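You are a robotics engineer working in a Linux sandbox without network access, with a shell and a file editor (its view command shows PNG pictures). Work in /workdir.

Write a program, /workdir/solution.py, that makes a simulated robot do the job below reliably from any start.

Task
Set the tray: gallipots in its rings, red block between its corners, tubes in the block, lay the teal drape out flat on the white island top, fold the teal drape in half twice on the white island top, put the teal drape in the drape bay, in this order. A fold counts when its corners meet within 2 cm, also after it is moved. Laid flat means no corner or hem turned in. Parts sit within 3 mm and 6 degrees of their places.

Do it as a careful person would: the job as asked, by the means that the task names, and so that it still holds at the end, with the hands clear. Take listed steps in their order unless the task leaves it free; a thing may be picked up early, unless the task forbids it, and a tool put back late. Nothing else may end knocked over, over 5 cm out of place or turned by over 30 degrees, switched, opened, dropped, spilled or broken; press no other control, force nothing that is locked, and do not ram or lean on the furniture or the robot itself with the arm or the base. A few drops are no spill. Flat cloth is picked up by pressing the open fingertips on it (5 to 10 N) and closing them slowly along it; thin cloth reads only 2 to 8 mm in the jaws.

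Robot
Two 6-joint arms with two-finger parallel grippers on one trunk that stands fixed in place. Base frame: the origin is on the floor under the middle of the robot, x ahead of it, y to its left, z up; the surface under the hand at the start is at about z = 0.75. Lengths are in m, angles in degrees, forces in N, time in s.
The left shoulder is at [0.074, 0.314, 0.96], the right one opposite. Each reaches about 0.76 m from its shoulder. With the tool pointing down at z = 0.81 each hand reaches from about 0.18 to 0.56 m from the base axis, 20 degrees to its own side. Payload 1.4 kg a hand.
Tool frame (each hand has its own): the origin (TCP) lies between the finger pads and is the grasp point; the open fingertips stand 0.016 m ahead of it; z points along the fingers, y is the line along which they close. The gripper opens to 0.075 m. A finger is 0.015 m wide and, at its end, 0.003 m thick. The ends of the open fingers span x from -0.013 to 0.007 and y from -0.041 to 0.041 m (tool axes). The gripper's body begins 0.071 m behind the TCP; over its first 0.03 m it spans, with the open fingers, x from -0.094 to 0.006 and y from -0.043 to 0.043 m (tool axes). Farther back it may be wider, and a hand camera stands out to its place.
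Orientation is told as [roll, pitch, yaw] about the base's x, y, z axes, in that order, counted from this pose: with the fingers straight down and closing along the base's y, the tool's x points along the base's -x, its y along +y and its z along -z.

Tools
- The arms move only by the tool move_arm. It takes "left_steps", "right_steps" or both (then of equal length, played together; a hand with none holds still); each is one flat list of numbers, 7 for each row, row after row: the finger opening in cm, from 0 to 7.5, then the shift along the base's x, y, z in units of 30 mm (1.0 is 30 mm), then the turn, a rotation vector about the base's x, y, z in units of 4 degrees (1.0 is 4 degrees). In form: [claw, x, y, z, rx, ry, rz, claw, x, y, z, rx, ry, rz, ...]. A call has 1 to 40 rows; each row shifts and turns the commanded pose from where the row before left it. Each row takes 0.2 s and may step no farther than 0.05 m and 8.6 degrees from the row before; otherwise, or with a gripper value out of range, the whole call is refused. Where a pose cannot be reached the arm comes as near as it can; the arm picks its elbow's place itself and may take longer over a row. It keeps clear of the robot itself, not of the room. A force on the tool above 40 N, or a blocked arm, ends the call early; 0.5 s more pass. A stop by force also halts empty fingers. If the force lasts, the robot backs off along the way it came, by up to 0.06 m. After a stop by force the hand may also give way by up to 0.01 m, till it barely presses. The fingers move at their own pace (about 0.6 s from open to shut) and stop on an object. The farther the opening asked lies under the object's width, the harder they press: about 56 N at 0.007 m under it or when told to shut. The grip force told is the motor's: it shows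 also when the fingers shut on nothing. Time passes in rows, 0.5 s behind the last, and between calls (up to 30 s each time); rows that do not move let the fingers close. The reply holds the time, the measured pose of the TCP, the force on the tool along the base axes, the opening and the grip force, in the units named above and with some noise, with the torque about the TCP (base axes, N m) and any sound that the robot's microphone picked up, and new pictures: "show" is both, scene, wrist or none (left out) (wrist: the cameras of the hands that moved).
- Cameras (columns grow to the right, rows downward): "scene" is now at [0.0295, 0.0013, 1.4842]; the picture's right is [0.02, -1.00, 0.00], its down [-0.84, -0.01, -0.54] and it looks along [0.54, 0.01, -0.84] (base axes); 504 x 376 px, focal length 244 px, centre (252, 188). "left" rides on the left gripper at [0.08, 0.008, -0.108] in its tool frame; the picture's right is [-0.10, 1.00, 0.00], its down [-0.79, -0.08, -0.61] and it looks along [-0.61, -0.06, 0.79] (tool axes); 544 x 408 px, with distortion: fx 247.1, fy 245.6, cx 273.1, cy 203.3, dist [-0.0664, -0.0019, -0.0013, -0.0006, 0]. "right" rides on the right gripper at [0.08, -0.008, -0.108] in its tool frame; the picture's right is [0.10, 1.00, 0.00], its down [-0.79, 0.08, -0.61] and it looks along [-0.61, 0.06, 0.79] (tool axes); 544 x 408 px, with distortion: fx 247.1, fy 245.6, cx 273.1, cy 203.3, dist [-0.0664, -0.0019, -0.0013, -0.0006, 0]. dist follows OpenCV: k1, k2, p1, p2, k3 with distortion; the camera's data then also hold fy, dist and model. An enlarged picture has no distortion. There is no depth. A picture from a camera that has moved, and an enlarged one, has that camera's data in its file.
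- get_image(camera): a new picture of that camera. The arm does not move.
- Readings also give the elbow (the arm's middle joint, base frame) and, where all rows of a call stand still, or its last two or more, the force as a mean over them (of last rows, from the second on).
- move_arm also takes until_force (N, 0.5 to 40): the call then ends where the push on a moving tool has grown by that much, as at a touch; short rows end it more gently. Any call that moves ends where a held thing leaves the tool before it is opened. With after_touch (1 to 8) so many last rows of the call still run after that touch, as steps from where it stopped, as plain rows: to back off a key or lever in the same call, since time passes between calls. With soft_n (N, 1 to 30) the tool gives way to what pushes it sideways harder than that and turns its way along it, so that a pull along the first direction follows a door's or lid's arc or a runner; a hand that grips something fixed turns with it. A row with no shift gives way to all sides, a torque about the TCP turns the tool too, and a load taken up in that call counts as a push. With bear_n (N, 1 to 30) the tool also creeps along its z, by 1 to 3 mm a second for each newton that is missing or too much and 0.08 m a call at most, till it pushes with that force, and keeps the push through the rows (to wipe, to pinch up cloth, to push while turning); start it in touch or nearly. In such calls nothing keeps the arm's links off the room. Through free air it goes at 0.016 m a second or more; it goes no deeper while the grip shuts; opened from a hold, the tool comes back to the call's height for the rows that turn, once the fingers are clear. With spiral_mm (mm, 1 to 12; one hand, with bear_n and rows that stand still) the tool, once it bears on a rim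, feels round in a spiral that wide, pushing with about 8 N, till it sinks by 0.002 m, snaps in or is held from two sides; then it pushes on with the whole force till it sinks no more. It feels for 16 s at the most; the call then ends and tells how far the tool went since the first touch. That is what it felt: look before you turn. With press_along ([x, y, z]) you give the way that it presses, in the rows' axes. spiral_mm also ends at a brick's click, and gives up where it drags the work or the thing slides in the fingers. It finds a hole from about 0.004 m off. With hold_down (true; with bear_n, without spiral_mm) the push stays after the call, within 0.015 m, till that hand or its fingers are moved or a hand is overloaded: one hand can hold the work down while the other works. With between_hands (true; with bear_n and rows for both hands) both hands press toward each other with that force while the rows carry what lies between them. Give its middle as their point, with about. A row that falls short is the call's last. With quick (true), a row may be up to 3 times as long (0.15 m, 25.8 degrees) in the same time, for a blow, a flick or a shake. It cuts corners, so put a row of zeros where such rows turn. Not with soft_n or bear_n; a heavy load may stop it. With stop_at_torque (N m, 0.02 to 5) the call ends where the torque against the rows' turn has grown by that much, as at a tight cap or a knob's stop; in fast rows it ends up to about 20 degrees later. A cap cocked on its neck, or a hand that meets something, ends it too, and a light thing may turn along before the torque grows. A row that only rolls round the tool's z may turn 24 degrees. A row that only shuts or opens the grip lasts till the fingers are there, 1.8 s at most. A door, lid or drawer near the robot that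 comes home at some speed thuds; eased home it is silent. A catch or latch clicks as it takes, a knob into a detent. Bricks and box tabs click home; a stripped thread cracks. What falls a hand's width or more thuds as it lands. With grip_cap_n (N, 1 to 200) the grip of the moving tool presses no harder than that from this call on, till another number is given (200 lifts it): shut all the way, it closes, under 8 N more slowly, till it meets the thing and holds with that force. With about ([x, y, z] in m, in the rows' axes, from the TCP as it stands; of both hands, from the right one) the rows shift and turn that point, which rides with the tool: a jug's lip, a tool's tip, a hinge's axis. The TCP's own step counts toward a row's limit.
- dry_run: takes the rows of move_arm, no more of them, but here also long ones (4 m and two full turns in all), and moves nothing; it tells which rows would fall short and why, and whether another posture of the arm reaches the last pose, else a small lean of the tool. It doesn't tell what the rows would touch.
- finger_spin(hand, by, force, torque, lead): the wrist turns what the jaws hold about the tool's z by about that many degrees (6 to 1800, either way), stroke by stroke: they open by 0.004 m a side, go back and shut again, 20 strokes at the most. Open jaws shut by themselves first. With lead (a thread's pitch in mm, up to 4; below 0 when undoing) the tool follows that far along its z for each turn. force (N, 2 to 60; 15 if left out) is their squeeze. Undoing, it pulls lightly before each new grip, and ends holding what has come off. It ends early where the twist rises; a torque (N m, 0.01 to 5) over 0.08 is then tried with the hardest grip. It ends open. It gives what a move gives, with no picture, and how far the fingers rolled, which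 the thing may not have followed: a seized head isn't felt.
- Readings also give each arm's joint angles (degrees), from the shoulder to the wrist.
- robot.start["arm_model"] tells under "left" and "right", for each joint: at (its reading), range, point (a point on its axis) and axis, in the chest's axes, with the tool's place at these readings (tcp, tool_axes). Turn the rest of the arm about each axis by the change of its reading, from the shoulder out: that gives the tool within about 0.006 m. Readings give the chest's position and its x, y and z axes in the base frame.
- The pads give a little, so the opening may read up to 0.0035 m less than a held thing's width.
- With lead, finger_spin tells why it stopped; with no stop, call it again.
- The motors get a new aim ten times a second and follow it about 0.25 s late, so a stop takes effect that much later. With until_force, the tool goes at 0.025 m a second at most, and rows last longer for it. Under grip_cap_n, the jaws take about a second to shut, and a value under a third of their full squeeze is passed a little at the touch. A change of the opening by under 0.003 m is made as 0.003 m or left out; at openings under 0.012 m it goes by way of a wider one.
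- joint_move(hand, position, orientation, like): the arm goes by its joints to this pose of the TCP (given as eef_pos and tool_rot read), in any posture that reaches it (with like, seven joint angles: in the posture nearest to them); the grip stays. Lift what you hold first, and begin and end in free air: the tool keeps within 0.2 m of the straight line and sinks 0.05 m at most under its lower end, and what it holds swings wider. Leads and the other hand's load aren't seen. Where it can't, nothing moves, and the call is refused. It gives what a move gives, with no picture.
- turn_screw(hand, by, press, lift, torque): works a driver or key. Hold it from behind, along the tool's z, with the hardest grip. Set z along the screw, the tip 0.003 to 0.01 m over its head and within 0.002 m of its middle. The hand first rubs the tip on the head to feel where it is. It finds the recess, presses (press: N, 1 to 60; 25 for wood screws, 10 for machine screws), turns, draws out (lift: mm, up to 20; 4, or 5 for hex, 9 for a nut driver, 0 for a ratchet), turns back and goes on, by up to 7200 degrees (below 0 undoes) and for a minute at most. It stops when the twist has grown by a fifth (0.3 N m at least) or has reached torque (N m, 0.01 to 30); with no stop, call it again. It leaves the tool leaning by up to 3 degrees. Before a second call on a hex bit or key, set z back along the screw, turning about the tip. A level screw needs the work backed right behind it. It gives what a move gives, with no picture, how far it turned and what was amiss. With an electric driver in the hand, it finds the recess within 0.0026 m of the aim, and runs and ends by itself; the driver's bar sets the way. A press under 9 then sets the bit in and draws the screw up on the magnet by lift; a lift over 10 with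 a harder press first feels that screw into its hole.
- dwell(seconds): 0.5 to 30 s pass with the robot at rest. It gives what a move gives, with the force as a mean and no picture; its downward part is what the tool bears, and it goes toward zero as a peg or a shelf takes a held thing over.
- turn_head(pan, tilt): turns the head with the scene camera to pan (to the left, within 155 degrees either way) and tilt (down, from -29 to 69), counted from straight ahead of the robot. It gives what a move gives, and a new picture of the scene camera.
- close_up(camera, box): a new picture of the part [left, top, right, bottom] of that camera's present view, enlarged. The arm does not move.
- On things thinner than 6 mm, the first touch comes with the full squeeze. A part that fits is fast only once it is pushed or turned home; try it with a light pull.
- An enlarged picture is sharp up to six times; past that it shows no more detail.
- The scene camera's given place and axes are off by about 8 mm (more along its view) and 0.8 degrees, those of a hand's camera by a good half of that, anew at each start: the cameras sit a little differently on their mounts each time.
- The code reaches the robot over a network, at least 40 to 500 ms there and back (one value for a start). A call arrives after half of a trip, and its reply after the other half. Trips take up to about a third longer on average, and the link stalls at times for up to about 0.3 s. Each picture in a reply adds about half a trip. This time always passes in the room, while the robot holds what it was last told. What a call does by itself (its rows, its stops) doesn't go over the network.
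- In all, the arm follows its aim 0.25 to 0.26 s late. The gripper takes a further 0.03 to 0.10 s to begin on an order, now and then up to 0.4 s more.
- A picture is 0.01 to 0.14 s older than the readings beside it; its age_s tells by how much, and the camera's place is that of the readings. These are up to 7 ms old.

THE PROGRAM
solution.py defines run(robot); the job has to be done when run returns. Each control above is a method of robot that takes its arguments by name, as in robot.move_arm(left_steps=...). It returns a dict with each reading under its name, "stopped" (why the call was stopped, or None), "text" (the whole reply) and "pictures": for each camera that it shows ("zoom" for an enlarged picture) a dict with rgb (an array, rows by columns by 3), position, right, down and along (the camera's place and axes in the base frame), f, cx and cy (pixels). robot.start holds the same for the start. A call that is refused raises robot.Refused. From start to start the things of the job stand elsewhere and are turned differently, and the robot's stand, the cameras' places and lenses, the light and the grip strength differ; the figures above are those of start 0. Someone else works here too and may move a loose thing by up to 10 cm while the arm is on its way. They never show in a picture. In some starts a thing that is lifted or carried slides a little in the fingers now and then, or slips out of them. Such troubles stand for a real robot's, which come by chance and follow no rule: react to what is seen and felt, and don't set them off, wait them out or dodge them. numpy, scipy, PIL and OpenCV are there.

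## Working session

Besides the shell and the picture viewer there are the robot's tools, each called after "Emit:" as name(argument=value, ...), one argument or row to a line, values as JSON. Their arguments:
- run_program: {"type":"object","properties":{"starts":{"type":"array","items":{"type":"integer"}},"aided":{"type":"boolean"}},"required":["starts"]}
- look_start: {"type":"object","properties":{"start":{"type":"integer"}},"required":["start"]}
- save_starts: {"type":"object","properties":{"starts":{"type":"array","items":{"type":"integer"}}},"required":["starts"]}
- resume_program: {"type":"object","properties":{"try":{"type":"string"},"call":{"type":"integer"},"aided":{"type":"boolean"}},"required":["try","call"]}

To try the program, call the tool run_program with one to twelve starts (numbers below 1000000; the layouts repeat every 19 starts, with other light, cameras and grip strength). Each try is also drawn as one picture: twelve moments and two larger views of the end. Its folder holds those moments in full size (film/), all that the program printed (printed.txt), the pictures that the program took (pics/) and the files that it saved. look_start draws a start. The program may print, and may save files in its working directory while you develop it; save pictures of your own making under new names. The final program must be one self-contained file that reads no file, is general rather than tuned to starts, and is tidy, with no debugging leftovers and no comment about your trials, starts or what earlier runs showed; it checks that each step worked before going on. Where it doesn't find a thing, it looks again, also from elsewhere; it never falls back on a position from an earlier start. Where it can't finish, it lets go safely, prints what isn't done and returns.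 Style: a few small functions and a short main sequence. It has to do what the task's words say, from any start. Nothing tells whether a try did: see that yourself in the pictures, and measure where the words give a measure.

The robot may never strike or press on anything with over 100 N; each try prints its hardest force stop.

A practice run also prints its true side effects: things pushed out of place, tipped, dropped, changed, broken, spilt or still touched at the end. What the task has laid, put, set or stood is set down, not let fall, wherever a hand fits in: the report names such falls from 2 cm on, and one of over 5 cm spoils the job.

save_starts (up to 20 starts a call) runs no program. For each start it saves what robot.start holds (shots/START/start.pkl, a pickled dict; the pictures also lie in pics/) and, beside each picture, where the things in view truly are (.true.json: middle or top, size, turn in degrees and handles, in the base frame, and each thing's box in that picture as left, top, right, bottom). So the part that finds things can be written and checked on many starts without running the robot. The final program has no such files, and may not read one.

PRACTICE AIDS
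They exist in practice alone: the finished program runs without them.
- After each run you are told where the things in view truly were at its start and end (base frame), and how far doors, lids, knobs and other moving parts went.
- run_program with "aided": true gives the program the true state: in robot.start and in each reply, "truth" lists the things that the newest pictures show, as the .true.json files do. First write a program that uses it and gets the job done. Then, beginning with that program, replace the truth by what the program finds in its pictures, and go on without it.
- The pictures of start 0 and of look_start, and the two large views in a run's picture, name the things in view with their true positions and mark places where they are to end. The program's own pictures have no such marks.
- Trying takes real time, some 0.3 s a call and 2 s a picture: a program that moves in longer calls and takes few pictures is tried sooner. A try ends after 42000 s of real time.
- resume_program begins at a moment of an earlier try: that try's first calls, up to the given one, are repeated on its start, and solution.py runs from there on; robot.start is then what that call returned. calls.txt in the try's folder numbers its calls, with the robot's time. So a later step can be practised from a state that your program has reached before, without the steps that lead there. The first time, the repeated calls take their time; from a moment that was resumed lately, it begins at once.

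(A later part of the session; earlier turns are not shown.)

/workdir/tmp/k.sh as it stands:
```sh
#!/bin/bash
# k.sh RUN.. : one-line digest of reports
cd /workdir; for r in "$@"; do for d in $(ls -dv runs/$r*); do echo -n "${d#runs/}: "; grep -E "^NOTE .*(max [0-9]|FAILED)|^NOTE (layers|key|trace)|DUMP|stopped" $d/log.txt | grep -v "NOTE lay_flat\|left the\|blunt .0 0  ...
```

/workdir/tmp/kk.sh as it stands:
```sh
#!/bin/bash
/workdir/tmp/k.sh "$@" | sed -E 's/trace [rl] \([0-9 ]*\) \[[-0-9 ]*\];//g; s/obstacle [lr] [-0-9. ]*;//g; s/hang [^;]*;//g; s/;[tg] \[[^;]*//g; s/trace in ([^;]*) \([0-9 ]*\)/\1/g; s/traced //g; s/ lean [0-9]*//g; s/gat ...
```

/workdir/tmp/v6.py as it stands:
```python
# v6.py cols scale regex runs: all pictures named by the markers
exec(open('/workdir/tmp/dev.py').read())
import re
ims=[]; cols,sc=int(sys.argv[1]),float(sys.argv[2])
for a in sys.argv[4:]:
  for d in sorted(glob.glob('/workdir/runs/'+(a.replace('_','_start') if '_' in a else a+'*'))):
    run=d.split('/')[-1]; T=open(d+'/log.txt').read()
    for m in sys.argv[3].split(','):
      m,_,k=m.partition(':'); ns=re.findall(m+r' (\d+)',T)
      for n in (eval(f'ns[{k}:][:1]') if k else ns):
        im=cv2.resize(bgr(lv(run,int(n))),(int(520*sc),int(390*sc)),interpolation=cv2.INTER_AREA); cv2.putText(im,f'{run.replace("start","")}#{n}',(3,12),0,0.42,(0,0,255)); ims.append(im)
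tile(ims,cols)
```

Emit:
run_program(
  starts=[110,116,119,120,122,124,143,144,145,148,149,98],
  aided=true,
)

```text
start 110: the program ran to its end; ended at 459 s after 274 calls; force stops 0; side effects: none; picture: runs/138_start110/film.png
truly, at the start (base frame, m): steel gallipot middle [0.284, 0.257, 0.765], turned -91.0 degrees; steel gallipot middle [0.36, 0.287, 0.765], turned 32.0 degrees; red tube block middle [0.437, 0.266, 0.764], turned -104.0 degrees; flushing tube middle [0.498, 0.283, 0.794], turned -99.0 degrees; flushing tube middle [0.542, 0.276, 0.794], turned -99.0 degrees; teal drape middle [0.414, -0.339, 0.756], its own corners [[0.265, -0.245, 0.751], [0.379, -0.579, 0.751], [0.537, -0.422, 0.751], [0.43, -0.102, 0.751]], 48% lying open; white island top top [0.475, -0.265, 0.75], turned -90.0 degrees; drape bay top [0.486, 0.08, 0.754], turned -90.0 degrees; transfer tray middle [0.428, 0.08, 0.76], turned -90.0 degrees; island labels drawer middle [0.36, 0.015, 0.617], slid to 0.0 (shut 0.0, open 0.361); white tube stand middle [0.52, 0.279, 0.763], turned -99.0 degrees
truly, at the end (base frame, m): steel gallipot middle [0.284, 0.257, 0.765], turned -91.0 degrees; steel gallipot middle [0.36, 0.287, 0.765], turned 32.0 degrees; red tube block middle [0.437, 0.266, 0.764], turned -104.0 degrees; flushing tube middle [0.498, 0.283, 0.794], turned -99.0 degrees; flushing tube middle [0.542, 0.276, 0.794], turned -99.0 degrees; teal drape middle [0.479, 0.081, 0.76], its own corners [[0.556, -0.032, 0.757], [0.56, -0.026, 0.757], [0.482, -0.006, 0.766], [0.551, -0.03, 0.755]], 25% lying open; white island top top [0.475, -0.265, 0.75], turned -90.0 degrees; drape bay top [0.486, 0.08, 0.754], turned -90.0 degrees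; island denuding drawer middle [0.36, -0.595, 0.617], slid to 0.0 (shut 0.0, open 0.361)
truly, parts that move: island labels drawer slides from 0 (shut) to 361 (open) mm: 0 at the start, 0 to 0 on the way, 0 at the end; island denuding drawer slides from 0 (shut) to 361 (open) mm: 0 at the start, 0 to 0 on the way, 0 at the end; island blocks drawer slides from 0 (shut) to 361 (open) mm: 0 at the start, 0 to 0 on the way, 0 at the end; island third cable flap turns from 0 (shut) to 95 (open) degrees: -0 at the start, -0 to -0 on the way, -0 at the end; island fourth cable flap turns from 0 (shut) to 95 (open) degrees: -0 at the start, -0 to -0 on the way, -0 at the end

start 116: the program ran to its end; ended at 537 s after 289 calls; force stops 0; side effects: none; picture: runs/138_start116/film.png
truly, at the start (base frame, m): steel gallipot middle [0.286, 0.352, 0.765], turned -104.0 degrees; steel gallipot middle [0.37, 0.327, 0.765], turned -84.0 degrees; red tube block middle [0.484, 0.326, 0.764], turned -111.0 degrees; flushing tube middle [0.573, 0.314, 0.794], turned -62.0 degrees; flushing tube middle [0.612, 0.335, 0.794], turned -62.0 degrees; teal drape middle [0.353, -0.274, 0.756], its own corners [[0.236, -0.142, 0.751], [0.249, -0.494, 0.751], [0.446, -0.39, 0.751], [0.435, -0.053, 0.751]], 48% lying open; white island top top [0.475, -0.215, 0.75], turned -90.0 degrees; drape bay top [0.486, 0.13, 0.754], turned -90.0 degrees; transfer tray middle [0.428, 0.13, 0.76], turned -90.0 degrees; island labels drawer middle [0.36, 0.065, 0.617], slid to 0.0 (shut 0.0, open 0.361)
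truly, at the end (base frame, m): steel gallipot middle [0.286, 0.352, 0.765], turned -104.0 degrees; steel gallipot middle [0.37, 0.327, 0.765], turned -84.0 degrees; red tube block middle [0.484, 0.326, 0.764], turned -111.0 degrees; flushing tube middle [0.573, 0.314, 0.794], turned -62.0 degrees; flushing tube middle [0.612, 0.335, 0.794], turned -62.0 degrees; teal drape middle [0.487, 0.138, 0.759], its own corners [[0.577, 0.035, 0.757], [0.58, 0.041, 0.757], [0.568, 0.044, 0.762], [0.57, 0.037, 0.755]], 25% lying open; white island top top [0.475, -0.215, 0.75], turned -90.0 degrees; drape bay top [0.486, 0.13, 0.754], turned -90.0 degrees; island denuding drawer middle [0.36, -0.545, 0.617], slid to 0.0 (shut 0.0, open 0.361)
truly, parts that move: island labels drawer slides from 0 (shut) to 361 (open) mm: 0 at the start, 0 to 0 on the way, 0 at the end; island denuding drawer slides from 0 (shut) to 361 (open) mm: 0 at the start, 0 to 0 on the way, 0 at the end; yellow carry incubator lid turns from 0 (shut) to 95 (open) degrees: -0 at the start, -0 to -0 on the way, -0 at the end; island tissue drawer slides from 0 (shut) to 361 (open) mm: 0 at the start, 0 to 0 on the way, 0 at the end; island blocks drawer slides from 0 (shut) to 361 (open) mm: 0 at the start, 0 to 0 on the way, 0 at the end; island fourth cable flap turns from 0 (shut) to 95 (open) degrees: -0 at the start, -0 to -0 on the way, -0 at the end; island third cable flap turns from 0 (shut) to 95 (open) degrees: -0 at the start, -0 to -0 on the way, -0 at the end

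start 119: the program ran to its end; ended at 447 s after 266 calls; force stops 0; side effects: none; picture: runs/138_start119/film.png
truly, at the start (base frame, m): steel gallipot middle [0.297, 0.436, 0.765], turned -108.0 degrees; steel gallipot middle [0.391, 0.409, 0.765], turned -100.0 degrees; red tube block middle [0.505, 0.425, 0.764], turned -90.0 degrees; flushing tube middle [0.578, 0.427, 0.794], turned -68.0 degrees; flushing tube middle [0.619, 0.443, 0.794], turned -68.0 degrees; teal drape middle [0.461, -0.187, 0.756], its own corners [[0.399, -0.021, 0.751], [0.286, -0.355, 0.751], [0.508, -0.327, 0.751], [0.617, -0.009, 0.751]], 48% lying open; white island top top [0.525, -0.115, 0.75], turned -90.0 degrees; drape bay top [0.536, 0.23, 0.754], turned -90.0 degrees; transfer tray middle [0.478, 0.23, 0.76], turned -90.0 degrees
truly, at the end (base frame, m): steel gallipot middle [0.297, 0.436, 0.765], turned -108.0 degrees; steel gallipot middle [0.391, 0.409, 0.765], turned -100.0 degrees; red tube block middle [0.505, 0.425, 0.764], turned -90.0 degrees; flushing tube middle [0.578, 0.427, 0.794], turned -68.0 degrees; flushing tube middle [0.619, 0.443, 0.794], turned -68.0 degrees; teal drape middle [0.535, 0.232, 0.759], its own corners [[0.622, 0.134, 0.757], [0.614, 0.12, 0.755], [0.603, 0.12, 0.757], [0.615, 0.135, 0.755]], 26% lying open; white island top top [0.525, -0.115, 0.75], turned -90.0 degrees; drape bay top [0.536, 0.23, 0.754], turned -90.0 degrees; yellow carry incubator lid middle [0.379, -0.855, 0.913], turned to -0.0 degrees (shut 0.0, open 95.0); yellow carry incubator middle [0.39, -0.855, 0.838], turned 90.0 degrees; island denuding drawer middle [0.41, -0.445, 0.617], slid to 0.0 (shut 0.0, open 0.361); yellow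 carry incubator power switch middle [0.522, -0.793, 0.807], turned to -11.0 degrees (shut -11.0, open 11.0)
truly, parts that move: yellow carry incubator lid turns from 0 (shut) to 95 (open) degrees: -0 at the start, -0 to -0 on the way, -0 at the end; island denuding drawer slides from 0 (shut) to 361 (open) mm: 0 at the start, 0 to 0 on the way, 0 at the end; island labels drawer slides from 0 (shut) to 361 (open) mm: 0 at the start, 0 to 0 on the way, 0 at the end; island tissue drawer slides from 0 (shut) to 361 (open) mm: 0 at the start, 0 to 0 on the way, 0 at the end; island fourth cable flap turns from 0 (shut) to 95 (open) degrees: -0 at the start, -0 to -0 on the way, -0 at the end; island blocks drawer slides from 0 (shut) to 361 (open) mm: 0 at the start, 0 to 0 on the way, 0 at the end; yellow carry incubator power switch turns from -11 (shut) to 11 (open) degrees: -11 at the start, -11 to -11 on the way, -11 at the end; island third cable flap turns from 0 (shut) to 95 (open) degrees: -0 at the start, -0 to -0 on the way, -0 at the end

start 120: the program ran to its end; ended at 489 s after 276 calls; force stops 0; side effects: none; picture: runs/138_start120/film.png
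truly, at the start (base frame, m): steel gallipot middle [0.335, 0.45, 0.765], turned -66.0 degrees; steel gallipot middle [0.407, 0.444, 0.765], turned -100.0 degrees; red tube block middle [0.478, 0.443, 0.764], turned -91.0 degrees; flushing tube middle [0.542, 0.437, 0.794], turned -93.0 degrees; flushing tube middle [0.586, 0.435, 0.794], turned -93.0 degrees; teal drape middle [0.432, -0.176, 0.756], its own corners [[0.348, -0.021, 0.751], [0.283, -0.368, 0.751], [0.497, -0.309, 0.751], [0.562, 0.022, 0.751]], 48% lying open; white island top top [0.525, -0.115, 0.75], turned -90.0 degrees; drape bay top [0.536, 0.23, 0.754], turned -90.0 degrees; transfer tray middle [0.478, 0.23, 0.76], turned -90.0 degrees; island labels drawer middle [0.41, 0.165, 0.617], slid to 0.0 (shut 0.0, open 0.361)
truly, at the end (base frame, m): steel gallipot middle [0.335, 0.45, 0.765], turned -66.0 degrees; steel gallipot middle [0.407, 0.444, 0.765], turned -100.0 degrees; red tube block middle [0.478, 0.443, 0.764], turned -91.0 degrees; flushing tube middle [0.542, 0.437, 0.794], turned -93.0 degrees; flushing tube middle [0.586, 0.435, 0.794], turned -93.0 degrees; teal drape middle [0.541, 0.24, 0.76], its own corners [[0.632, 0.144, 0.757], [0.63, 0.14, 0.757], [0.62, 0.141, 0.76], [0.618, 0.138, 0.755]], 25% lying open; white island top top [0.525, -0.115, 0.75], turned -90.0 degrees; drape bay top [0.536, 0.23, 0.754], turned -90.0 degrees; yellow carry incubator lid middle [0.379, -0.855, 0.913], turned to -0.0 degrees (shut 0.0, open 95.0); yellow carry incubator middle [0.39, -0.855, 0.838], turned 90.0 degrees; island denuding drawer middle [0.41, -0.445, 0.617], slid to 0.0 (shut 0.0, open 0.361); white tube stand middle [0.564, 0.436, 0.763], turned -93.0 degrees
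truly, parts that move: island labels drawer slides from 0 (shut) to 361 (open) mm: 0 at the start, 0 to 0 on the way, 0 at the end; island denuding drawer slides from 0 (shut) to 361 (open) mm: 0 at the start, 0 to 0 on the way, 0 at the end; yellow carry incubator lid turns from 0 (shut) to 95 (open) degrees: -0 at the start, -0 to -0 on the way, -0 at the end; island tissue drawer slides from 0 (shut) to 361 (open) mm: 0 at the start, 0 to 0 on the way, 0 at the end; island blocks drawer slides from 0 (shut) to 361 (open) mm: 0 at the start, 0 to 0 on the way, 0 at the end; island fourth cable flap turns from 0 (shut) to 95 (open) degrees: -0 at the start, -0 to -0 on the way, -0 at the end; island third cable flap turns from 0 (shut) to 95 (open) degrees: -0 at the start, -0 to -0 on the way, -0 at the end; yellow carry incubator latch turns from 0 (shut) to 90 (open) degrees: 0 at the start, 0 to 0 on the way, 0 at the end

start 122: the program ran to its end; ended at 478 s after 263 calls; force stops 0; side effects: none; picture: runs/138_start122/film.png
truly, at the start (base frame, m): steel gallipot middle [0.248, 0.361, 0.765], turned -91.0 degrees; steel gallipot middle [0.371, 0.371, 0.765], turned -70.0 degrees; red tube block middle [0.494, 0.393, 0.764], turned -120.0 degrees; flushing tube middle [0.58, 0.377, 0.794], turned -67.0 degrees; flushing tube middle [0.621, 0.395, 0.794], turned -67.0 degrees; teal drape middle [0.418, -0.247, 0.756], its own corners [[0.322, -0.099, 0.751], [0.283, -0.45, 0.751], [0.492, -0.375, 0.751], [0.533, -0.041, 0.751]], 48% lying open; white island top top [0.475, -0.165, 0.75], turned -90.0 degrees; drape bay top [0.486, 0.18, 0.754], turned -90.0 degrees; transfer tray middle [0.428, 0.18, 0.76], turned -90.0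 degrees; island labels drawer middle [0.36, 0.115, 0.617], slid to 0.0 (shut 0.0, open 0.361); white tube stand middle [0.6, 0.386, 0.763], turned -67.0 degrees
truly, at the end (base frame, m): steel gallipot middle [0.248, 0.361, 0.765], turned -91.0 degrees; steel gallipot middle [0.371, 0.371, 0.765], turned -70.0 degrees; red tube block middle [0.494, 0.393, 0.764], turned -120.0 degrees; flushing tube middle [0.58, 0.377, 0.794], turned -67.0 degrees; flushing tube middle [0.621, 0.395, 0.794], turned -67.0 degrees; teal drape middle [0.488, 0.187, 0.76], its own corners [[0.57, 0.086, 0.757], [0.576, 0.086, 0.758], [0.567, 0.088, 0.76], [0.569, 0.089, 0.755]], 25% lying open; white island top top [0.475, -0.165, 0.75], turned -90.0 degrees; drape bay top [0.486, 0.18, 0.754], turned -90.0 degrees; island denuding drawer middle [0.36, -0.495, 0.617], slid to 0.0 (shut 0.0, open 0.361); yellow carry incubator lid middle [0.329, -0.905, 0.913], turned to -0.0 degrees (shut 0.0, open 95.0); yellow carry incubator middle [0.34, -0.905, 0.838], turned 90.0 degrees
truly, parts that move: island labels drawer slides from 0 (shut) to 361 (open) mm: 0 at the start, 0 to 0 on the way, 0 at the end; island denuding drawer slides from 0 (shut) to 361 (open) mm: 0 at the start, 0 to 0 on the way, 0 at the end; yellow carry incubator lid turns from 0 (shut) to 95 (open) degrees: -0 at the start, -0 to -0 on the way, -0 at the end; island tissue drawer slides from 0 (shut) to 361 (open) mm: 0 at the start, 0 to 0 on the way, 0 at the end; island blocks drawer slides from 0 (shut) to 361 (open) mm: 0 at the start, 0 to 0 on the way, 0 at the end; island fourth cable flap turns from 0 (shut) to 95 (open) degrees: -0 at the start, -0 to -0 on the way, -0 at the end; island third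 cable flap turns from 0 (shut) to 95 (open) degrees: -0 at the start, -0 to -0 on the way, -0 at the end

start 124: the program ran to its end; ended at 457 s after 265 calls; force stops 0; side effects: none; picture: runs/138_start124/film.png
truly, at the start (base frame, m): steel gallipot middle [0.323, 0.312, 0.765], turned 144.0 degrees; steel gallipot middle [0.421, 0.3, 0.765], turned -82.0 degrees; red tube block middle [0.497, 0.337, 0.764], turned -100.0 degrees; flushing tube middle [0.571, 0.342, 0.794], turned -99.0 degrees; flushing tube middle [0.615, 0.335, 0.794], turned -99.0 degrees; teal drape middle [0.485, -0.261, 0.756], its own corners [[0.338, -0.164, 0.751], [0.444, -0.501, 0.751], [0.605, -0.347, 0.751], [0.507, -0.026, 0.751]], 47% lying open; white island top top [0.525, -0.215, 0.75], turned -90.0 degrees; drape bay top [0.536, 0.13, 0.754], turned -90.0 degrees; transfer tray middle [0.478, 0.13, 0.76], turned -90.0 degrees; island labels drawer middle [0.41, 0.065, 0.617], slid to 0.0 (shut 0.0, open 0.361); white tube stand middle [0.593, 0.339, 0.763], turned -99.0 degrees
truly, at the end (base frame, m): steel gallipot middle [0.323, 0.312, 0.765], turned 144.0 degrees; steel gallipot middle [0.421, 0.3, 0.765], turned -82.0 degrees; red tube block middle [0.497, 0.337, 0.764], turned -100.0 degrees; flushing tube middle [0.571, 0.342, 0.794], turned -99.0 degrees; flushing tube middle [0.615, 0.335, 0.794], turned -99.0 degrees; teal drape middle [0.538, 0.138, 0.759], its own corners [[0.632, 0.039, 0.756], [0.632, 0.04, 0.758], [0.619, 0.044, 0.761], [0.622, 0.04, 0.755]], 25% lying open; white island top top [0.525, -0.215, 0.75], turned -90.0 degrees; drape bay top [0.536, 0.13, 0.754], turned -90.0 degrees; island denuding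 drawer middle [0.41, -0.545, 0.617], slid to 0.0 (shut 0.0, open 0.361)
truly, parts that move: island labels drawer slides from 0 (shut) to 361 (open) mm: 0 at the start, 0 to 0 on the way, 0 at the end; island denuding drawer slides from 0 (shut) to 361 (open) mm: 0 at the start, 0 to 0 on the way, 0 at the end; island tissue drawer slides from 0 (shut) to 361 (open) mm: 0 at the start, 0 to 0 on the way, 0 at the end; island blocks drawer slides from 0 (shut) to 361 (open) mm: 0 at the start, 0 to 0 on the way, 0 at the end; island third cable flap turns from 0 (shut) to 95 (open) degrees: -0 at the start, -0 to -0 on the way, -0 at the end; island fourth cable flap turns from 0 (shut) to 95 (open) degrees: -0 at the start, -0 to -0 on the way, -0 at the end

start 143: the program ran to its end; ended at 488 s after 293 calls; force stops 0; side effects: none; picture: runs/138_start143/film.png
truly, at the start (base frame, m): steel gallipot middle [0.323, 0.312, 0.765], turned 144.0 degrees; steel gallipot middle [0.421, 0.3, 0.765], turned -82.0 degrees; red tube block middle [0.497, 0.337, 0.764], turned -100.0 degrees; flushing tube middle [0.571, 0.342, 0.794], turned -99.0 degrees; flushing tube middle [0.615, 0.335, 0.794], turned -99.0 degrees; teal drape middle [0.485, -0.261, 0.756], its own corners [[0.338, -0.164, 0.751], [0.444, -0.501, 0.751], [0.605, -0.347, 0.751], [0.507, -0.026, 0.751]], 47% lying open; white island top top [0.525, -0.215, 0.75], turned -90.0 degrees; drape bay top [0.536, 0.13, 0.754], turned -90.0 degrees; transfer tray middle [0.478, 0.13, 0.76], turned -90.0 degrees; island labels drawer middle [0.41, 0.065, 0.617], slid to 0.0 (shut 0.0, open 0.361); white tube stand middle [0.593, 0.339, 0.763], turned -99.0 degrees
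truly, at the end (base frame, m): steel gallipot middle [0.323, 0.312, 0.765], turned 144.0 degrees; steel gallipot middle [0.421, 0.3, 0.765], turned -82.0 degrees; red tube block middle [0.497, 0.337, 0.764], turned -100.0 degrees; flushing tube middle [0.571, 0.342, 0.794], turned -99.0 degrees; flushing tube middle [0.615, 0.335, 0.794], turned -99.0 degrees; teal drape middle [0.527, 0.136, 0.76], its own corners [[0.591, 0.028, 0.756], [0.601, 0.02, 0.755], [0.594, 0.026, 0.759], [0.583, 0.028, 0.755]], 26% lying open; white island top top [0.525, -0.215, 0.75], turned -90.0 degrees; drape bay top [0.536, 0.13, 0.754], turned -90.0 degrees; island denuding drawer middle [0.41, -0.545, 0.617], slid to 0.0 (shut 0.0, open 0.361)
truly, parts that move: island labels drawer slides from 0 (shut) to 361 (open) mm: 0 at the start, 0 to 0 on the way, 0 at the end; island denuding drawer slides from 0 (shut) to 361 (open) mm: 0 at the start, 0 to 0 on the way, 0 at the end; island tissue drawer slides from 0 (shut) to 361 (open) mm: 0 at the start, 0 to 0 on the way, 0 at the end; island blocks drawer slides from 0 (shut) to 361 (open) mm: 0 at the start, 0 to 0 on the way, 0 at the end; island third cable flap turns from 0 (shut) to 95 (open) degrees: -0 at the start, -0 to -0 on the way, -0 at the end; island fourth cable flap turns from 0 (shut) to 95 (open) degrees: -0 at the start, -0 to -0 on the way, -0 at the end

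start 144: the program ran to its end; ended at 454 s after 268 calls; force stops 0; side effects: none; picture: runs/138_start144/film.png
truly, at the start (base frame, m): steel gallipot middle [0.26, 0.421, 0.765], turned 161.0 degrees; steel gallipot middle [0.35, 0.411, 0.765], turned -94.0 degrees; red tube block middle [0.465, 0.419, 0.764], turned 109.0 degrees; flushing tube middle [0.581, 0.422, 0.794], turned -111.0 degrees; flushing tube middle [0.623, 0.407, 0.794], turned -111.0 degrees; teal drape middle [0.469, -0.171, 0.756], its own corners [[0.376, -0.021, 0.751], [0.332, -0.371, 0.751], [0.543, -0.3, 0.751], [0.587, 0.035, 0.751]], 47% lying open; white island top top [0.475, -0.115, 0.75], turned -90.0 degrees; drape bay top [0.486, 0.23, 0.754], turned -90.0 degrees; transfer tray middle [0.428, 0.23, 0.76], turned -90.0 degrees; white tube stand middle [0.602, 0.414, 0.763], turned -111.0 degrees; island labels drawer middle [0.36, 0.165, 0.617], slid to 0.0 (shut 0.0, open 0.361)
truly, at the end (base frame, m): steel gallipot middle [0.26, 0.421, 0.765], turned 161.0 degrees; steel gallipot middle [0.35, 0.411, 0.765], turned -94.0 degrees; red tube block middle [0.465, 0.419, 0.764], turned 109.0 degrees; flushing tube middle [0.581, 0.422, 0.794], turned -111.0 degrees; flushing tube middle [0.623, 0.407, 0.794], turned -111.0 degrees; teal drape middle [0.496, 0.237, 0.759], its own corners [[0.586, 0.139, 0.757], [0.592, 0.14, 0.758], [0.587, 0.151, 0.76], [0.582, 0.142, 0.755]], 26% lying open; white island top top [0.475, -0.115, 0.75], turned -90.0 degrees; drape bay top [0.486, 0.23, 0.754], turned -90.0 degrees; yellow carry incubator lid middle [0.329, -0.855, 0.913], turned to -0.0 degrees (shut 0.0, open 95.0); island denuding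 drawer middle [0.36, -0.445, 0.617], slid to 0.0 (shut 0.0, open 0.361); yellow carry incubator middle [0.34, -0.855, 0.838], turned 90.0 degrees; yellow carry incubator power switch middle [0.472, -0.793, 0.807], turned to -11.0 degrees (shut -11.0, open 11.0); yellow carry incubator latch middle [0.447, -0.855, 0.933], turned to 0.0 degrees (shut 0.0, open 90.0); transfer tray middle [0.428, 0.23, 0.76], turned -90.0 degrees
truly, parts that move: island labels drawer slides from 0 (shut) to 361 (open) mm: 0 at the start, 0 to 0 on the way, 0 at the end; island denuding drawer slides from 0 (shut) to 361 (open) mm: 0 at the start, 0 to 0 on the way, 0 at the end; yellow carry incubator lid turns from 0 (shut) to 95 (open) degrees: -0 at the start, -0 to -0 on the way, -0 at the end; yellow carry incubator latch turns from 0 (shut) to 90 (open) degrees: 0 at the start, 0 to 0 on the way, 0 at the end; island tissue drawer slides from 0 (shut) to 361 (open) mm: 0 at the start, 0 to 0 on the way, 0 at the end; island fourth cable flap turns from 0 (shut) to 95 (open) degrees: -0 at the start, -0 to -0 on the way, -0 at the end; island blocks drawer slides from 0 (shut) to 361 (open) mm: 0 at the start, 0 to 0 on the way, 0 at the end; island third cable flap turns from 0 (shut) to 95 (open) degrees: -0 at the start, -0 to -0 on the way, -0 at the end

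start 145: the program ran to its end; ended at 9 s after 7 calls; force stops 0; side effects: none; picture: runs/138_start145/film.png
truly, at the start (base frame, m): steel gallipot middle [0.283, 0.428, 0.765], turned 62.0 degrees; steel gallipot middle [0.395, 0.436, 0.765], turned -93.0 degrees; red tube block middle [0.462, 0.448, 0.764], turned -90.0 degrees; flushing tube middle [0.583, 0.406, 0.794], turned -89.0 degrees; flushing tube middle [0.627, 0.407, 0.794], turned -89.0 degrees; teal drape middle [0.436, -0.18, 0.756], its own corners [[0.328, -0.041, 0.751], [0.319, -0.394, 0.751], [0.522, -0.301, 0.751], [0.532, 0.036, 0.751]], 48% lying open; white island top top [0.475, -0.115, 0.75], turned -90.0 degrees; drape bay top [0.486, 0.23, 0.754], turned -90.0 degrees; transfer tray middle [0.428, 0.23, 0.76], turned -90.0 degrees; island labels drawer middle [0.36, 0.165, 0.617], slid to 0.0 (shut 0.0, open 0.361)
truly, at the end (base frame, m): steel gallipot middle [0.283, 0.428, 0.765], turned 62.0 degrees; steel gallipot middle [0.395, 0.436, 0.765], turned -93.0 degrees; red tube block middle [0.462, 0.448, 0.764], turned -90.0 degrees; flushing tube middle [0.583, 0.406, 0.794], turned -89.0 degrees; flushing tube middle [0.627, 0.407, 0.794], turned -89.0 degrees; teal drape middle [0.436, -0.18, 0.756], its own corners [[0.328, -0.041, 0.751], [0.319, -0.394, 0.751], [0.522, -0.301, 0.751], [0.532, 0.036, 0.751]], 48% lying open; white island top top [0.475, -0.115, 0.75], turned -90.0 degrees; drape bay top [0.486, 0.23, 0.754], turned -90.0 degrees; yellow carry incubator lid middle [0.329, -0.855, 0.913], turned to -0.0 degrees (shut 0.0, open 95.0); island denuding drawer middle [0.36, -0.445, 0.617], slid to 0.0 (shut 0.0, open 0.361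); yellow carry incubator middle [0.34, -0.855, 0.838], turned 90.0 degrees; transfer tray middle [0.428, 0.23, 0.76], turned -90.0 degrees
truly, parts that move: island labels drawer slides from 0 (shut) to 361 (open) mm: 0 at the start, 0 to 0 on the way, 0 at the end; island denuding drawer slides from 0 (shut) to 361 (open) mm: 0 at the start, 0 to 0 on the way, 0 at the end; yellow carry incubator lid turns from 0 (shut) to 95 (open) degrees: -0 at the start, -0 to -0 on the way, -0 at the end
Stopped because the tray's marks were not made out. Not done: x, lay the drape out flat, fold the drape in half, turn it for the second fold, fold it in half again, put the drape in its bay.

start 148: the program ran to its end; ended at 505 s after 279 calls; force stops 0; side effects: none; picture: runs/138_start148/film.png
truly, at the start (base frame, m): steel gallipot middle [0.284, 0.257, 0.765], turned -91.0 degrees; steel gallipot middle [0.36, 0.287, 0.765], turned 32.0 degrees; red tube block middle [0.437, 0.266, 0.764], turned -104.0 degrees; flushing tube middle [0.498, 0.283, 0.794], turned -99.0 degrees; flushing tube middle [0.542, 0.276, 0.794], turned -99.0 degrees; teal drape middle [0.414, -0.339, 0.756], its own corners [[0.265, -0.245, 0.751], [0.379, -0.579, 0.751], [0.537, -0.422, 0.751], [0.43, -0.102, 0.751]], 48% lying open; white island top top [0.475, -0.265, 0.75], turned -90.0 degrees; drape bay top [0.486, 0.08, 0.754], turned -90.0 degrees; transfer tray middle [0.428, 0.08, 0.76], turned -90.0 degrees; island labels drawer middle [0.36, 0.015, 0.617], slid to 0.0 (shut 0.0, open 0.361); white tube stand middle [0.52, 0.279, 0.763], turned -99.0 degrees
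truly, at the end (base frame, m): steel gallipot middle [0.284, 0.257, 0.765], turned -91.0 degrees; steel gallipot middle [0.36, 0.287, 0.765], turned 32.0 degrees; red tube block middle [0.437, 0.266, 0.764], turned -104.0 degrees; flushing tube middle [0.498, 0.283, 0.794], turned -99.0 degrees; flushing tube middle [0.542, 0.276, 0.794], turned -99.0 degrees; teal drape middle [0.481, 0.079, 0.76], its own corners [[0.559, -0.021, 0.756], [0.563, -0.032, 0.755], [0.551, -0.034, 0.759], [0.553, -0.022, 0.755]], 26% lying open; white island top top [0.475, -0.265, 0.75], turned -90.0 degrees; drape bay top [0.486, 0.08, 0.754], turned -90.0 degrees; island denuding drawer middle [0.36, -0.595, 0.617], slid to 0.0 (shut 0.0, open 0.361); white tube stand middle [0.52, 0.279, 0.763], turned -99.0 degrees
truly, parts that move: island labels drawer slides from 0 (shut) to 361 (open) mm: 0 at the start, 0 to 0 on the way, 0 at the end; island denuding drawer slides from 0 (shut) to 361 (open) mm: 0 at the start, 0 to 0 on the way, 0 at the end; island tissue drawer slides from 0 (shut) to 361 (open) mm: 0 at the start, 0 to 0 on the way, 0 at the end; island blocks drawer slides from 0 (shut) to 361 (open) mm: 0 at the start, 0 to 0 on the way, 0 at the end; island third cable flap turns from 0 (shut) to 95 (open) degrees: -0 at the start, -0 to -0 on the way, -0 at the end; island fourth cable flap turns from 0 (shut) to 95 (open) degrees: -0 at the start, -0 to -0 on the way, -0 at the end

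start 149: the program ran to its end; ended at 497 s after 276 calls; force stops 0; side effects: none; picture: runs/138_start149/film.png
truly, at the start (base frame, m): steel gallipot middle [0.262, 0.363, 0.765], turned -61.0 degrees; steel gallipot middle [0.371, 0.385, 0.765], turned -90.0 degrees; red tube block middle [0.444, 0.384, 0.764], turned -98.0 degrees; flushing tube middle [0.533, 0.353, 0.794], turned -83.0 degrees; flushing tube middle [0.577, 0.358, 0.794], turned -83.0 degrees; teal drape middle [0.407, -0.274, 0.756], its own corners [[0.333, -0.114, 0.751], [0.246, -0.456, 0.751], [0.464, -0.411, 0.751], [0.549, -0.084, 0.751]], 48% lying open; white island top top [0.475, -0.165, 0.75], turned -90.0 degrees; drape bay top [0.486, 0.18, 0.754], turned -90.0 degrees; transfer tray middle [0.428, 0.18, 0.76], turned -90.0 degrees; island labels drawer middle [0.36, 0.115, 0.617], slid to 0.0 (shut 0.0, open 0.361)
truly, at the end (base frame, m): steel gallipot middle [0.262, 0.363, 0.765], turned -61.0 degrees; steel gallipot middle [0.371, 0.385, 0.765], turned -90.0 degrees; red tube block middle [0.444, 0.384, 0.764], turned -98.0 degrees; flushing tube middle [0.533, 0.353, 0.794], turned -83.0 degrees; flushing tube middle [0.577, 0.358, 0.794], turned -83.0 degrees; teal drape middle [0.483, 0.185, 0.761], its own corners [[0.566, 0.093, 0.755], [0.562, 0.065, 0.755], [0.553, 0.072, 0.76], [0.553, 0.09, 0.755]], 26% lying open; white island top top [0.475, -0.165, 0.75], turned -90.0 degrees; drape bay top [0.486, 0.18, 0.754], turned -90.0 degrees; island denuding drawer middle [0.36, -0.495, 0.617], slid to 0.0 (shut 0.0, open 0.361); yellow carry incubator lid middle [0.329, -0.905, 0.913], turned to -0.0 degrees (shut 0.0, open 95.0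); yellow carry incubator middle [0.34, -0.905, 0.838], turned 90.0 degrees; yellow carry incubator power switch middle [0.472, -0.843, 0.807], turned to -11.0 degrees (shut -11.0, open 11.0)
truly, parts that move: island labels drawer slides from 0 (shut) to 361 (open) mm: 0 at the start, 0 to 0 on the way, 0 at the end; island denuding drawer slides from 0 (shut) to 361 (open) mm: 0 at the start, 0 to 0 on the way, 0 at the end; yellow carry incubator lid turns from 0 (shut) to 95 (open) degrees: -0 at the start, -0 to -0 on the way, -0 at the end; island tissue drawer slides from 0 (shut) to 361 (open) mm: 0 at the start, 0 to 0 on the way, 0 at the end; island blocks drawer slides from 0 (shut) to 361 (open) mm: 0 at the start, 0 to 0 on the way, 0 at the end; yellow carry incubator latch turns from 0 (shut) to 90 (open) degrees: 0 at the start, 0 to 0 on the way, 0 at the end; island fourth cable flap turns from 0 (shut) to 95 (open) degrees: -0 at the start, -0 to -0 on the way, -0 at the end; island third cable flap turns from 0 (shut) to 95 (open) degrees: -0 at the start, -0 to -0 on the way, -0 at the end

start 98: the program ran to its end; ended at 490 s after 286 calls; force stops 0; side effects: none; picture: runs/138_start98/film.png
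truly, at the start (base frame, m): steel gallipot middle [0.314, 0.423, 0.765], turned 122.0 degrees; steel gallipot middle [0.399, 0.449, 0.765], turned -63.0 degrees; red tube block middle [0.531, 0.421, 0.764], turned -99.0 degrees; flushing tube middle [0.629, 0.447, 0.794], turned -86.0 degrees; flushing tube middle [0.673, 0.45, 0.794], turned -86.0 degrees; teal drape middle [0.429, -0.178, 0.756], its own corners [[0.363, -0.015, 0.751], [0.259, -0.352, 0.751], [0.479, -0.318, 0.751], [0.58, 0.004, 0.751]], 47% lying open; white island top top [0.525, -0.115, 0.75], turned -90.0 degrees; drape bay top [0.536, 0.23, 0.754], turned -90.0 degrees; transfer tray middle [0.478, 0.23, 0.76], turned -90.0 degrees; island labels drawer middle [0.41, 0.165, 0.617], slid to 0.0 (shut 0.0, open 0.361)
truly, at the end (base frame, m): steel gallipot middle [0.314, 0.423, 0.765], turned 122.0 degrees; steel gallipot middle [0.399, 0.449, 0.765], turned -63.0 degrees; red tube block middle [0.531, 0.421, 0.764], turned -99.0 degrees; flushing tube middle [0.629, 0.447, 0.794], turned -86.0 degrees; flushing tube middle [0.673, 0.45, 0.794], turned -86.0 degrees; teal drape middle [0.523, 0.235, 0.762], its own corners [[0.613, 0.141, 0.757], [0.587, 0.121, 0.755], [0.583, 0.119, 0.756], [0.6, 0.133, 0.756]], 26% lying open; white island top top [0.525, -0.115, 0.75], turned -90.0 degrees; drape bay top [0.536, 0.23, 0.754], turned -90.0 degrees; yellow carry incubator lid middle [0.379, -0.855, 0.913], turned to -0.0 degrees (shut 0.0, open 95.0); yellow carry incubator middle [0.39, -0.855, 0.838], turned 90.0 degrees; island denuding drawer middle [0.41, -0.445, 0.617], slid to 0.0 (shut 0.0, open 0.361); transfer tray middle [0.478, 0.23, 0.76], turned -90.0 degrees; yellow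 carry incubator power switch middle [0.522, -0.793, 0.807], turned to -11.0 degrees (shut -11.0, open 11.0); yellow carry incubator latch middle [0.497, -0.855, 0.933], turned to 0.0 degrees (shut 0.0, open 90.0)
truly, parts that move: island labels drawer slides from 0 (shut) to 361 (open) mm: 0 at the start, 0 to 0 on the way, 0 at the end; island denuding drawer slides from 0 (shut) to 361 (open) mm: 0 at the start, 0 to 0 on the way, 0 at the end; yellow carry incubator lid turns from 0 (shut) to 95 (open) degrees: -0 at the start, -0 to -0 on the way, -0 at the end; island tissue drawer slides from 0 (shut) to 361 (open) mm: 0 at the start, 0 to 0 on the way, 0 at the end; island blocks drawer slides from 0 (shut) to 361 (open) mm: 0 at the start, 0 to 0 on the way, 0 at the end; yellow carry incubator latch turns from 0 (shut) to 90 (open) degrees: 0 at the start, 0 to 0 on the way, 0 at the end; island fourth cable flap turns from 0 (shut) to 95 (open) degrees: -0 at the start, -0 to -0 on the way, -0 at the end; island third cable flap turns from 0 (shut) to 95 (open) degrees: -0 at the start, -0 to -0 on the way, -0 at the end
```

```bash
cd /workdir; tmp/kk.sh 138 | cut -c1-900; cat runs/138_start145/log.txt | cut -c1-200; head -12 runs/137_start145/log.txt | cut -c1-200; sed -n '/^def head_views/,$p' dev/p2_calib.py
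```

```text
138_98: V 1;@25;@66;fold_once [-20 3 23,7 17 12] max 30;@101;turned [5 19 21,15 -8 12] max 28;@113;G 32 [ 9. 16.];[159 55 26];hem -10;r 24;[158 37 42];hem 17;l 24;flare -1;home [12 -2 0];home [12 1 0];home [15 1 2];fold_again [9 8 2,-9 -17 -1,-7 -17 1] max 30;@232;p [9 8 2,-9 -16 -1,-10 -17 0] max 31;s [9 8 2,-9 -16 -1,-11 -18 0] max 32;G 72 [10. 21.];h [10 9 1,-9 -17 -1,-12 -18 0] max 34;c [13 8 1,-14 -12 -1,-18 -14 0] max 38;bay [-114 -109,97 128];b [13 8 1,-13 -12 -1,-17 -14 0] max 37;stow [13 8 1,-13 -12 -1,-17 -14 0] max 37;@286;
138_110: V 1;@21;@59;fold_once [-13 2 22,7 12 15] max 25;@96;turned [3 9 22,11 -7 15] max 23;@108;G 29 [12. 12.];[156 48 26];hem -1;r 25;[149 42 42];hem 4;l 25;flare 12;home [4 -5 -1];home [-2 -1 -2];fold_again [4 -4 2,11 -2 2,-55 15 10] max 68;@224;p [4 -4 2,7 0 2,-64 17 10] max 73;s [4 -4 2,7 0 2,-64 16 10] max 73;G 25 [12. 14.];h [5 -5 2,8 0 2,-65 20 11] max 76;c [6 -2 2,9 4 2,-68 23 11] max 79;bay [-111 -111,107 114];b [5 -2 2,9 4 2,-69 24 11] max 81;stow [5 -2 2,9 4 2,-69 24 11] max 81;@274;
138_116: V 1;@21;@68;fold_once [-1 4 16,10 13 15] max 22;@102;turned [5 -1 16,12 -11 15] max 22;@114;draw 12;G 24 [ 8. 14.];[163 41 26];hem -1;r 24;[141 44 42];hem 12;l 24;flare 18;home [6 -5 -2];home [1 -3 2];home [2 0 0];fold_again [7 -4 2,11 1 2,8 8 5] max 12;@238;p [7 -5 2,9 1 2,1 6 7] max 13;s [7 -5 2,9 1 2,1 6 7] max 13;G 31 [16. 15.];h [7 -4 2,9 1 2,0 5 7] max 12;c [8 -1 2,11 4 2,-1 7 7] max 13;bay [-94 -93,99 127];b [7 -2 2,10 4 2,-2 7 7] max 13;stow [7 -2 2,10 4 2,-2 7 7] max 13;@289;
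138_119: V 1;@21;@56;fold_once [-6 5 19,9 14 16] max 23;@90;turned [6 5 19,12 -10 16] max 22;@102;G 3 [ 9. 11.];[161 49 26];hem -19;r 24;[145 39 42];hem 12;clearance 0.028;l 24;flare -5;home [11 -16 2];home [8 -5 1];home [6 -2 1];fold_again [8 -4 2,7 -21 0,1 -22 2] max 22;@215;p [7 -3 2,2 -20 0,-6 -21 2] max 22;s [8 -3 2,2 -20 0,-5 -21 2] max 22;G 27 [16. 14.];h [8 -2 2,3 -19 0,-6 -22 1] max 24;c [7 -1 2,-1 -15 0,-12 -16 2] max 24;bay [-100 -109,110 120];b [7 -1 2,-1 -15 0,-12 -15 2] max 23;stow [7 -1 2,-1 -15 0,-12 -15 2] max 23;@266;
138_120: V 1;@21;@50;fold_once [-9 8 14,12 16 14] max 24;@85;turned [9 6 13,15 -13 14] max 24;@97;draw 13;G 22 [14. 15.];[173 36 26];hem -5;missed;[173 38 26];hem -5;r 24;[149 58 42];hem 4;l 24;flare 14;home [1 -1 -5];fold_again [10 4 1,9 -2 1,5 4 6] max 10;@226;p [10 4 2,9 -2 2,-1 1 6] max 12;s [11 5 2,10 -1 1,0 1 6] max 12;G 34 [16. 16.];h [11 5 1,10 -1 2,0 1 6] max 12;c [14 7 2,12 3 2,2 4 5] max 15;bay [-84 -91,108 124];b [14 6 2,12 2 2,2 3 5] max 15;stow [14 6 2,12 2 2,2 3 5] max 15;@276;
138_122: V 1;@21;@54;fold_once [-8 -2 19,9 12 11] max 20;@88;turned [0 7 19,12 -9 11] max 20;@100;G 3 [14. 14.];[155 44 26];hem 3;r 25;[144 34 42];hem 17;clearance 0.028;l 23;flare 10;home [8 -9 0];home [4 5 -2];home [0 -1 1];fold_again [1 -6 2,8 -4 2,5 1 4] max 9;@211;p [1 -7 1,7 -6 3,3 -3 5] max 9;s [1 -7 1,7 -6 3,3 -3 5] max 9;G 41 [17. 10.];h [1 -6 1,7 -6 3,1 -3 5] max 9;c [1 -2 2,6 -3 3,-2 0 5] max 8;bay [-92 -93,107 119];b [1 -3 2,7 -3 3,-2 -1 5] max 9;stow [1 -3 2,7 -3 3,-2 -1 5] max 9;@263;
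138_124: V 1;@21;@52;fold_once [3 8 11,17 18 12] max 27;@87;turned [7 -4 11,16 -19 12] max 27;@99;draw 13;G 29 [13. 14.];[167 52 26];hem -9;r 25;[153 43 42];hem 14;l 25;flare 15;home [5 -9 -2];home [3 -1 -1];fold_again [10 -4 1,9 -4 3,6 3 5] max 10;@213;p [11 -4 1,9 -4 3,0 1 7] max 13;s [10 -4 1,9 -4 3,-1 0 7] max 13;G 32 [11. 14.];h [11 -4 1,9 -4 3,0 0 7] max 13;c [11 -1 1,10 -1 3,-2 3 7] max 14;bay [-89 -92,101 124];b [10 -1 1,10 0 3,-3 4 6] max 14;stow [10 -1 1,10 0 3,-3 4 6] max 14;@265;
138_143: V 1;@21;@52;fold_once [-5 6 15,13 16 10] max 22;@87;turned [7 3 16,14 -14 11] max 22;@99;draw 13;G 28 [12. 16.];[166 42 26];hem -6;r 18;missed;[165 61 26];hem -11;r 25;[154 38 42];hem 16;clearance 0.028;l 23;flare 5;home [6 -5 -1];home [2 -3 0];home [0 -4 2];fold_again [7 -4 1,17 -2 0,12 -2 14] max 18;@239;p [6 -4 1,16 -1 0,11 -3 14] max 18;s [6 -4 1,16 0 0,11 -3 14] max 18;G 3 [16. 15.];h [8 -3 1,18 -1 0,11 -3 15] max 18;c [8 0 1,17 -8 0,11 -2 4] max 18;bay [-111 -108,113 126];b [8 0 1,18 -8 0,11 -2 4] max 19;stow [8 0 1,18 -8 0,11 -2 4] max 19;@293;
138_144: V 1;@21;@54;lip 105;[-59 -26 34,12 15 13] max 72;fold_once [-3 -3 17,12 14 13] max 22;@98;turned [-1 4 17,13 -13 12] max 21;@110;G 26 [9. 9.];[153 38 26];hem -1;r 26;[127 38 42];hem 5;l 22;flare 21;home [4 -13 -2];home [-1 -2 1];fold_again [4 -5 2,10 -5 3,9 10 5] max 16;@219;p [4 -6 2,9 -7 3,7 7 5] max 14;s [4 -5 2,9 -6 3,7 8 5] max 14;G 38 [10. 14.];h [4 -5 2,10 -5 3,7 8 5] max 13;c [4 -3 2,10 -2 3,5 10 5] max 13;bay [-78 -99,113 129];b [4 -3 2,10 -2 3,5 9 5] max 12;stow [4 -3 2,10 -2 3,5 9 5] max 12;@268;
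138_145: V 1;FAILED Failed("the trays marks were not made out") [(run 1933) (get_bearings 684)];
138_148: V 1;@21;@60;fold_once [-15 4 20,11 13 12] max 25;@97;turned [6 12 20,10 -12 11] max 24;@109;G 23 [11. 12.];[171 39 26];hem -1;r 26;[153 55 42];hem 8;l 23;flare -1;home [7 -7 -2];home [4 -5 1];home [3 -2 -1];fold_again [5 -2 1,8 -13 0,3 -16 3] max 16;@229;p [5 -2 1,8 -14 0,2 -16 2] max 16;s [5 -1 1,9 -12 0,3 -15 2] max 15;G 32 [12. 10.];h [5 -2 1,8 -13 0,0 -16 2] max 16;c [5 1 1,9 -10 0,-2 -12 4] max 15;bay [-108 -113,109 113];b [6 1 1,10 -10 0,-2 -12 4] max 15;stow [6 1 1,10 -10 0,-2 -12 4] max 15;@279;
138_149: V 1;@21;@62;fold_once [-13 7 20,13 19 12] max 25;@97;turned [10 10 20,13 -16 13] max 24;@109;G 33 [12. 13.];[173 56 26];hem -5;r 26;[147 33 42];hem 22;clearance 0.02;clearance 0.025;l 22;flare -1;home [5 -14 -6];home [0 -6 -1];home [1 -4 -1];fold_again [11 2 1,9 -26 0,4 -20 4] max 28;@224;p [11 2 1,9 -27 0,4 -21 4] max 29;s [11 2 1,9 -27 0,4 -21 4] max 29;G 33 [15. 14.];h [12 2 0,9 -27 0,3 -21 4] max 29;c [13 3 0,8 -26 0,0 -19 5] max 29;bay [-96 -113,96 124];b [13 3 0,9 -25 0,0 -18 5] max 28;stow [13 3 0,9 -25 0,0 -18 5] max 28;@276;
NOTE key V 1
#1 move_arm t=4.1 | l n=17 at [0.1699 0.5296 0.9399] err [-0.1 -0.4 -0.1][-0.   0.1 -0.1  0.2 -0.2 -0.3] F[-0.1  0.5  1.2] w=0.0749 g=0.0 | r n=17 at [ 0.1669 -0.5292  0.9397] err [-3.1  0.8 -0.3][ 0.
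#2 turn_head t=5.4 {'pan': -6, 'tilt': 58}
#3 close_up t=None {'camera': 'scene', 'box': [274, 121, 358, 184]}
NOTE FAILED Failed("the tray's marks were not made out") [('run', 1933), ('get_bearings', 684)]
#4 move_arm t=6.4 | r n=1 at [ 0.1665 -0.5295  0.9397] err [-0.5 -0.2  0. ][-0.1 -0.   0.  -0.   0.1 -0. ] F[ 1.5 -1.6  0. ] w=0.0749 g=0.0 
#5 move_arm t=7.2 | r n=1 at [ 0.1694 -0.5288  0.9397] err [-0.6  1.2 -0.3][ 0.1 -0.1  0.2  0.   0.2  0.1] F[-1.4  2.2 -0.7] w=0.0749 g=0.0 
#6 move_arm t=8.1 | l n=1 at [0.1698 0.5293 0.9401] err [-0.  -0.3  0.1][ 0.  -0.1  0.   0.   0.   0.1] F[-1.6 -0.6 -0.1] w=0.0749 g=0.2 
#7 move_arm t=8.9 | l n=1 at [0.1699 0.5305 0.94  ] err [-0.1  0.5 -0. ][ 0.1  0.  -0.  -0.   0.2 -0. ] F[0.4 0.5 0.8] w=0.0749 g=0.0 
NOTE key V 0
#1 move_arm t=4.1 | l n=17 at [0.1702 0.5301 0.9407] err [0.2 0.1 0.7][ 0.1  0.1 -0.2  0.2  0.1 -0.1] F[1.6 3.  2.3] w=0.0749 g=0.0 | r n=17 at [ 0.1675 -0.5309  0.94  ] err [-2.5 -0.9  0. ][-0.   0. 
#2 turn_head t=5.4 {'pan': -6, 'tilt': 58}
#3 close_up t=None {'camera': 'scene', 'box': [120, 209, 211, 277]}
#4 move_arm t=10.2 | l n=19 at [0.3074 0.2288 0.8811] err [ 0.5  0.4 -1.7][-0.   0.2  0.3 -0.5  0.2  0.3] F[ 0.6  0.2 -0.1] w=0.0749 g=0.0 
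#5 get_image t=None {'camera': 'left'} taken
#6 move_arm t=12.9 | l n=8 at [0.343  0.2245 0.8223] err [-0.5  0.1  0.8][-0.1 -0.3  0.2 -0.  -0.3 -0.1] F[-4.1  0.5 -0.4] w=0.0749 g=0.1 
#7 get_image t=None {'camera': 'left'} taken
#8 move_arm t=15.7 | l n=8 at [0.3046 0.2335 0.8664] err [-1.7  0.2  1.4][ 0.  -0.3 -0.   0.6 -0.   0.1] F[3.9 0.5 0.8] w=0.0749 g=0.1 
#9 get_image t=None {'camera': 'left'} taken
#10 move_arm t=18.4 | l n=8 at [0.2946 0.2334 0.8489] err [-0.3 -0.4  1.3][ 0.  -0.3 -0.1  0.3 -0.1  0. ] F[ 3.  -0.2  0.1] w=0.0749 g=0.0 
#11 get_image t=None {'camera': 'left'} taken
def head_views(rig):
    """Whole pictures from the head, first towards the middle of the work and then round about."""
    for pan, tilt in ((-6, 58), (-30, 55), (20, 55), (0, 45)):
        rig.scene = rig.view(rig.call("turn_head", pan=pan, tilt=tilt)["pictures"]["scene"])
        yield rig.scene


def get_bearings(rig):
    """Finds the tray, and learns from its marks how the cameras and the hands really stand."""
    rig.travel({arm: rest_pose(arm) for arm in rig.arms})
    place = next((place for place in map(search_tray, head_views(rig)) if place is not None), None)
    if place is None:
        raise Failed("the tray's marks were not found")
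    tray, sightings, fingertips = tray_frame(place), [], []
    view = rig.zoom(placed(tray, [[-0.04, 0.14, 0], [0.04, -0.14, 0]]))
    seen = sight_marks(view, tray, 0.015)
    if not seen:
        raise Failed("the tray's marks were not made out")
    sightings.append((None, view, *seen))
    for arm in rig.arms:
        wanted, middle = len(sightings) + 4, arm.bearing(tray[:3, 3]) * 0.7
        for yaw, lean, distance in ((-40, 10, 0.24), (0, 0, 0.18), (40, 15, 0.22), (0, 28, 0.2),
                                    (-20, 20, 0.26), (20, 10, 0.26)):
            poses = (viewing_pose(placed(tray, [0, -0.002 * more, 0]), middle + yaw, lean + more, distance)
                     for more in range(0, 36, 4))
            pose = next((pose for pose in poses if arm.reaches(pose)), None)
            if pose is None:
                continue
            rig.travel({arm: pose})
            view = rig.look(arm)
            seen, tips = sight_marks(view, tray), sight_fingertips(view, arm)
            if seen:
                sightings.append((arm, view, *seen))
            if tips is not None:
                fingertips.append((arm, np.linalg.inv(arm.told) @ view.told, tips))
            if len(sightings) == wanted:
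                break
        if len(sightings) < wanted - 2:
            raise Failed(f"the {arm.side} hand's camera did not find the tray's marks")
        rig.travel({arm: rest_pose(arm)})
    return calibrate(rig, place, sightings, fingertips)
```

```bash
cd /workdir && python3 tmp/v6.py 8 0.46 PEEKG:2,PEEKF:0,PEEKG:3,PEEKG:4 138_119 138_98 138_149 138_143 138_110 138_120 138_116 138_144
```

```text
(no output)
```

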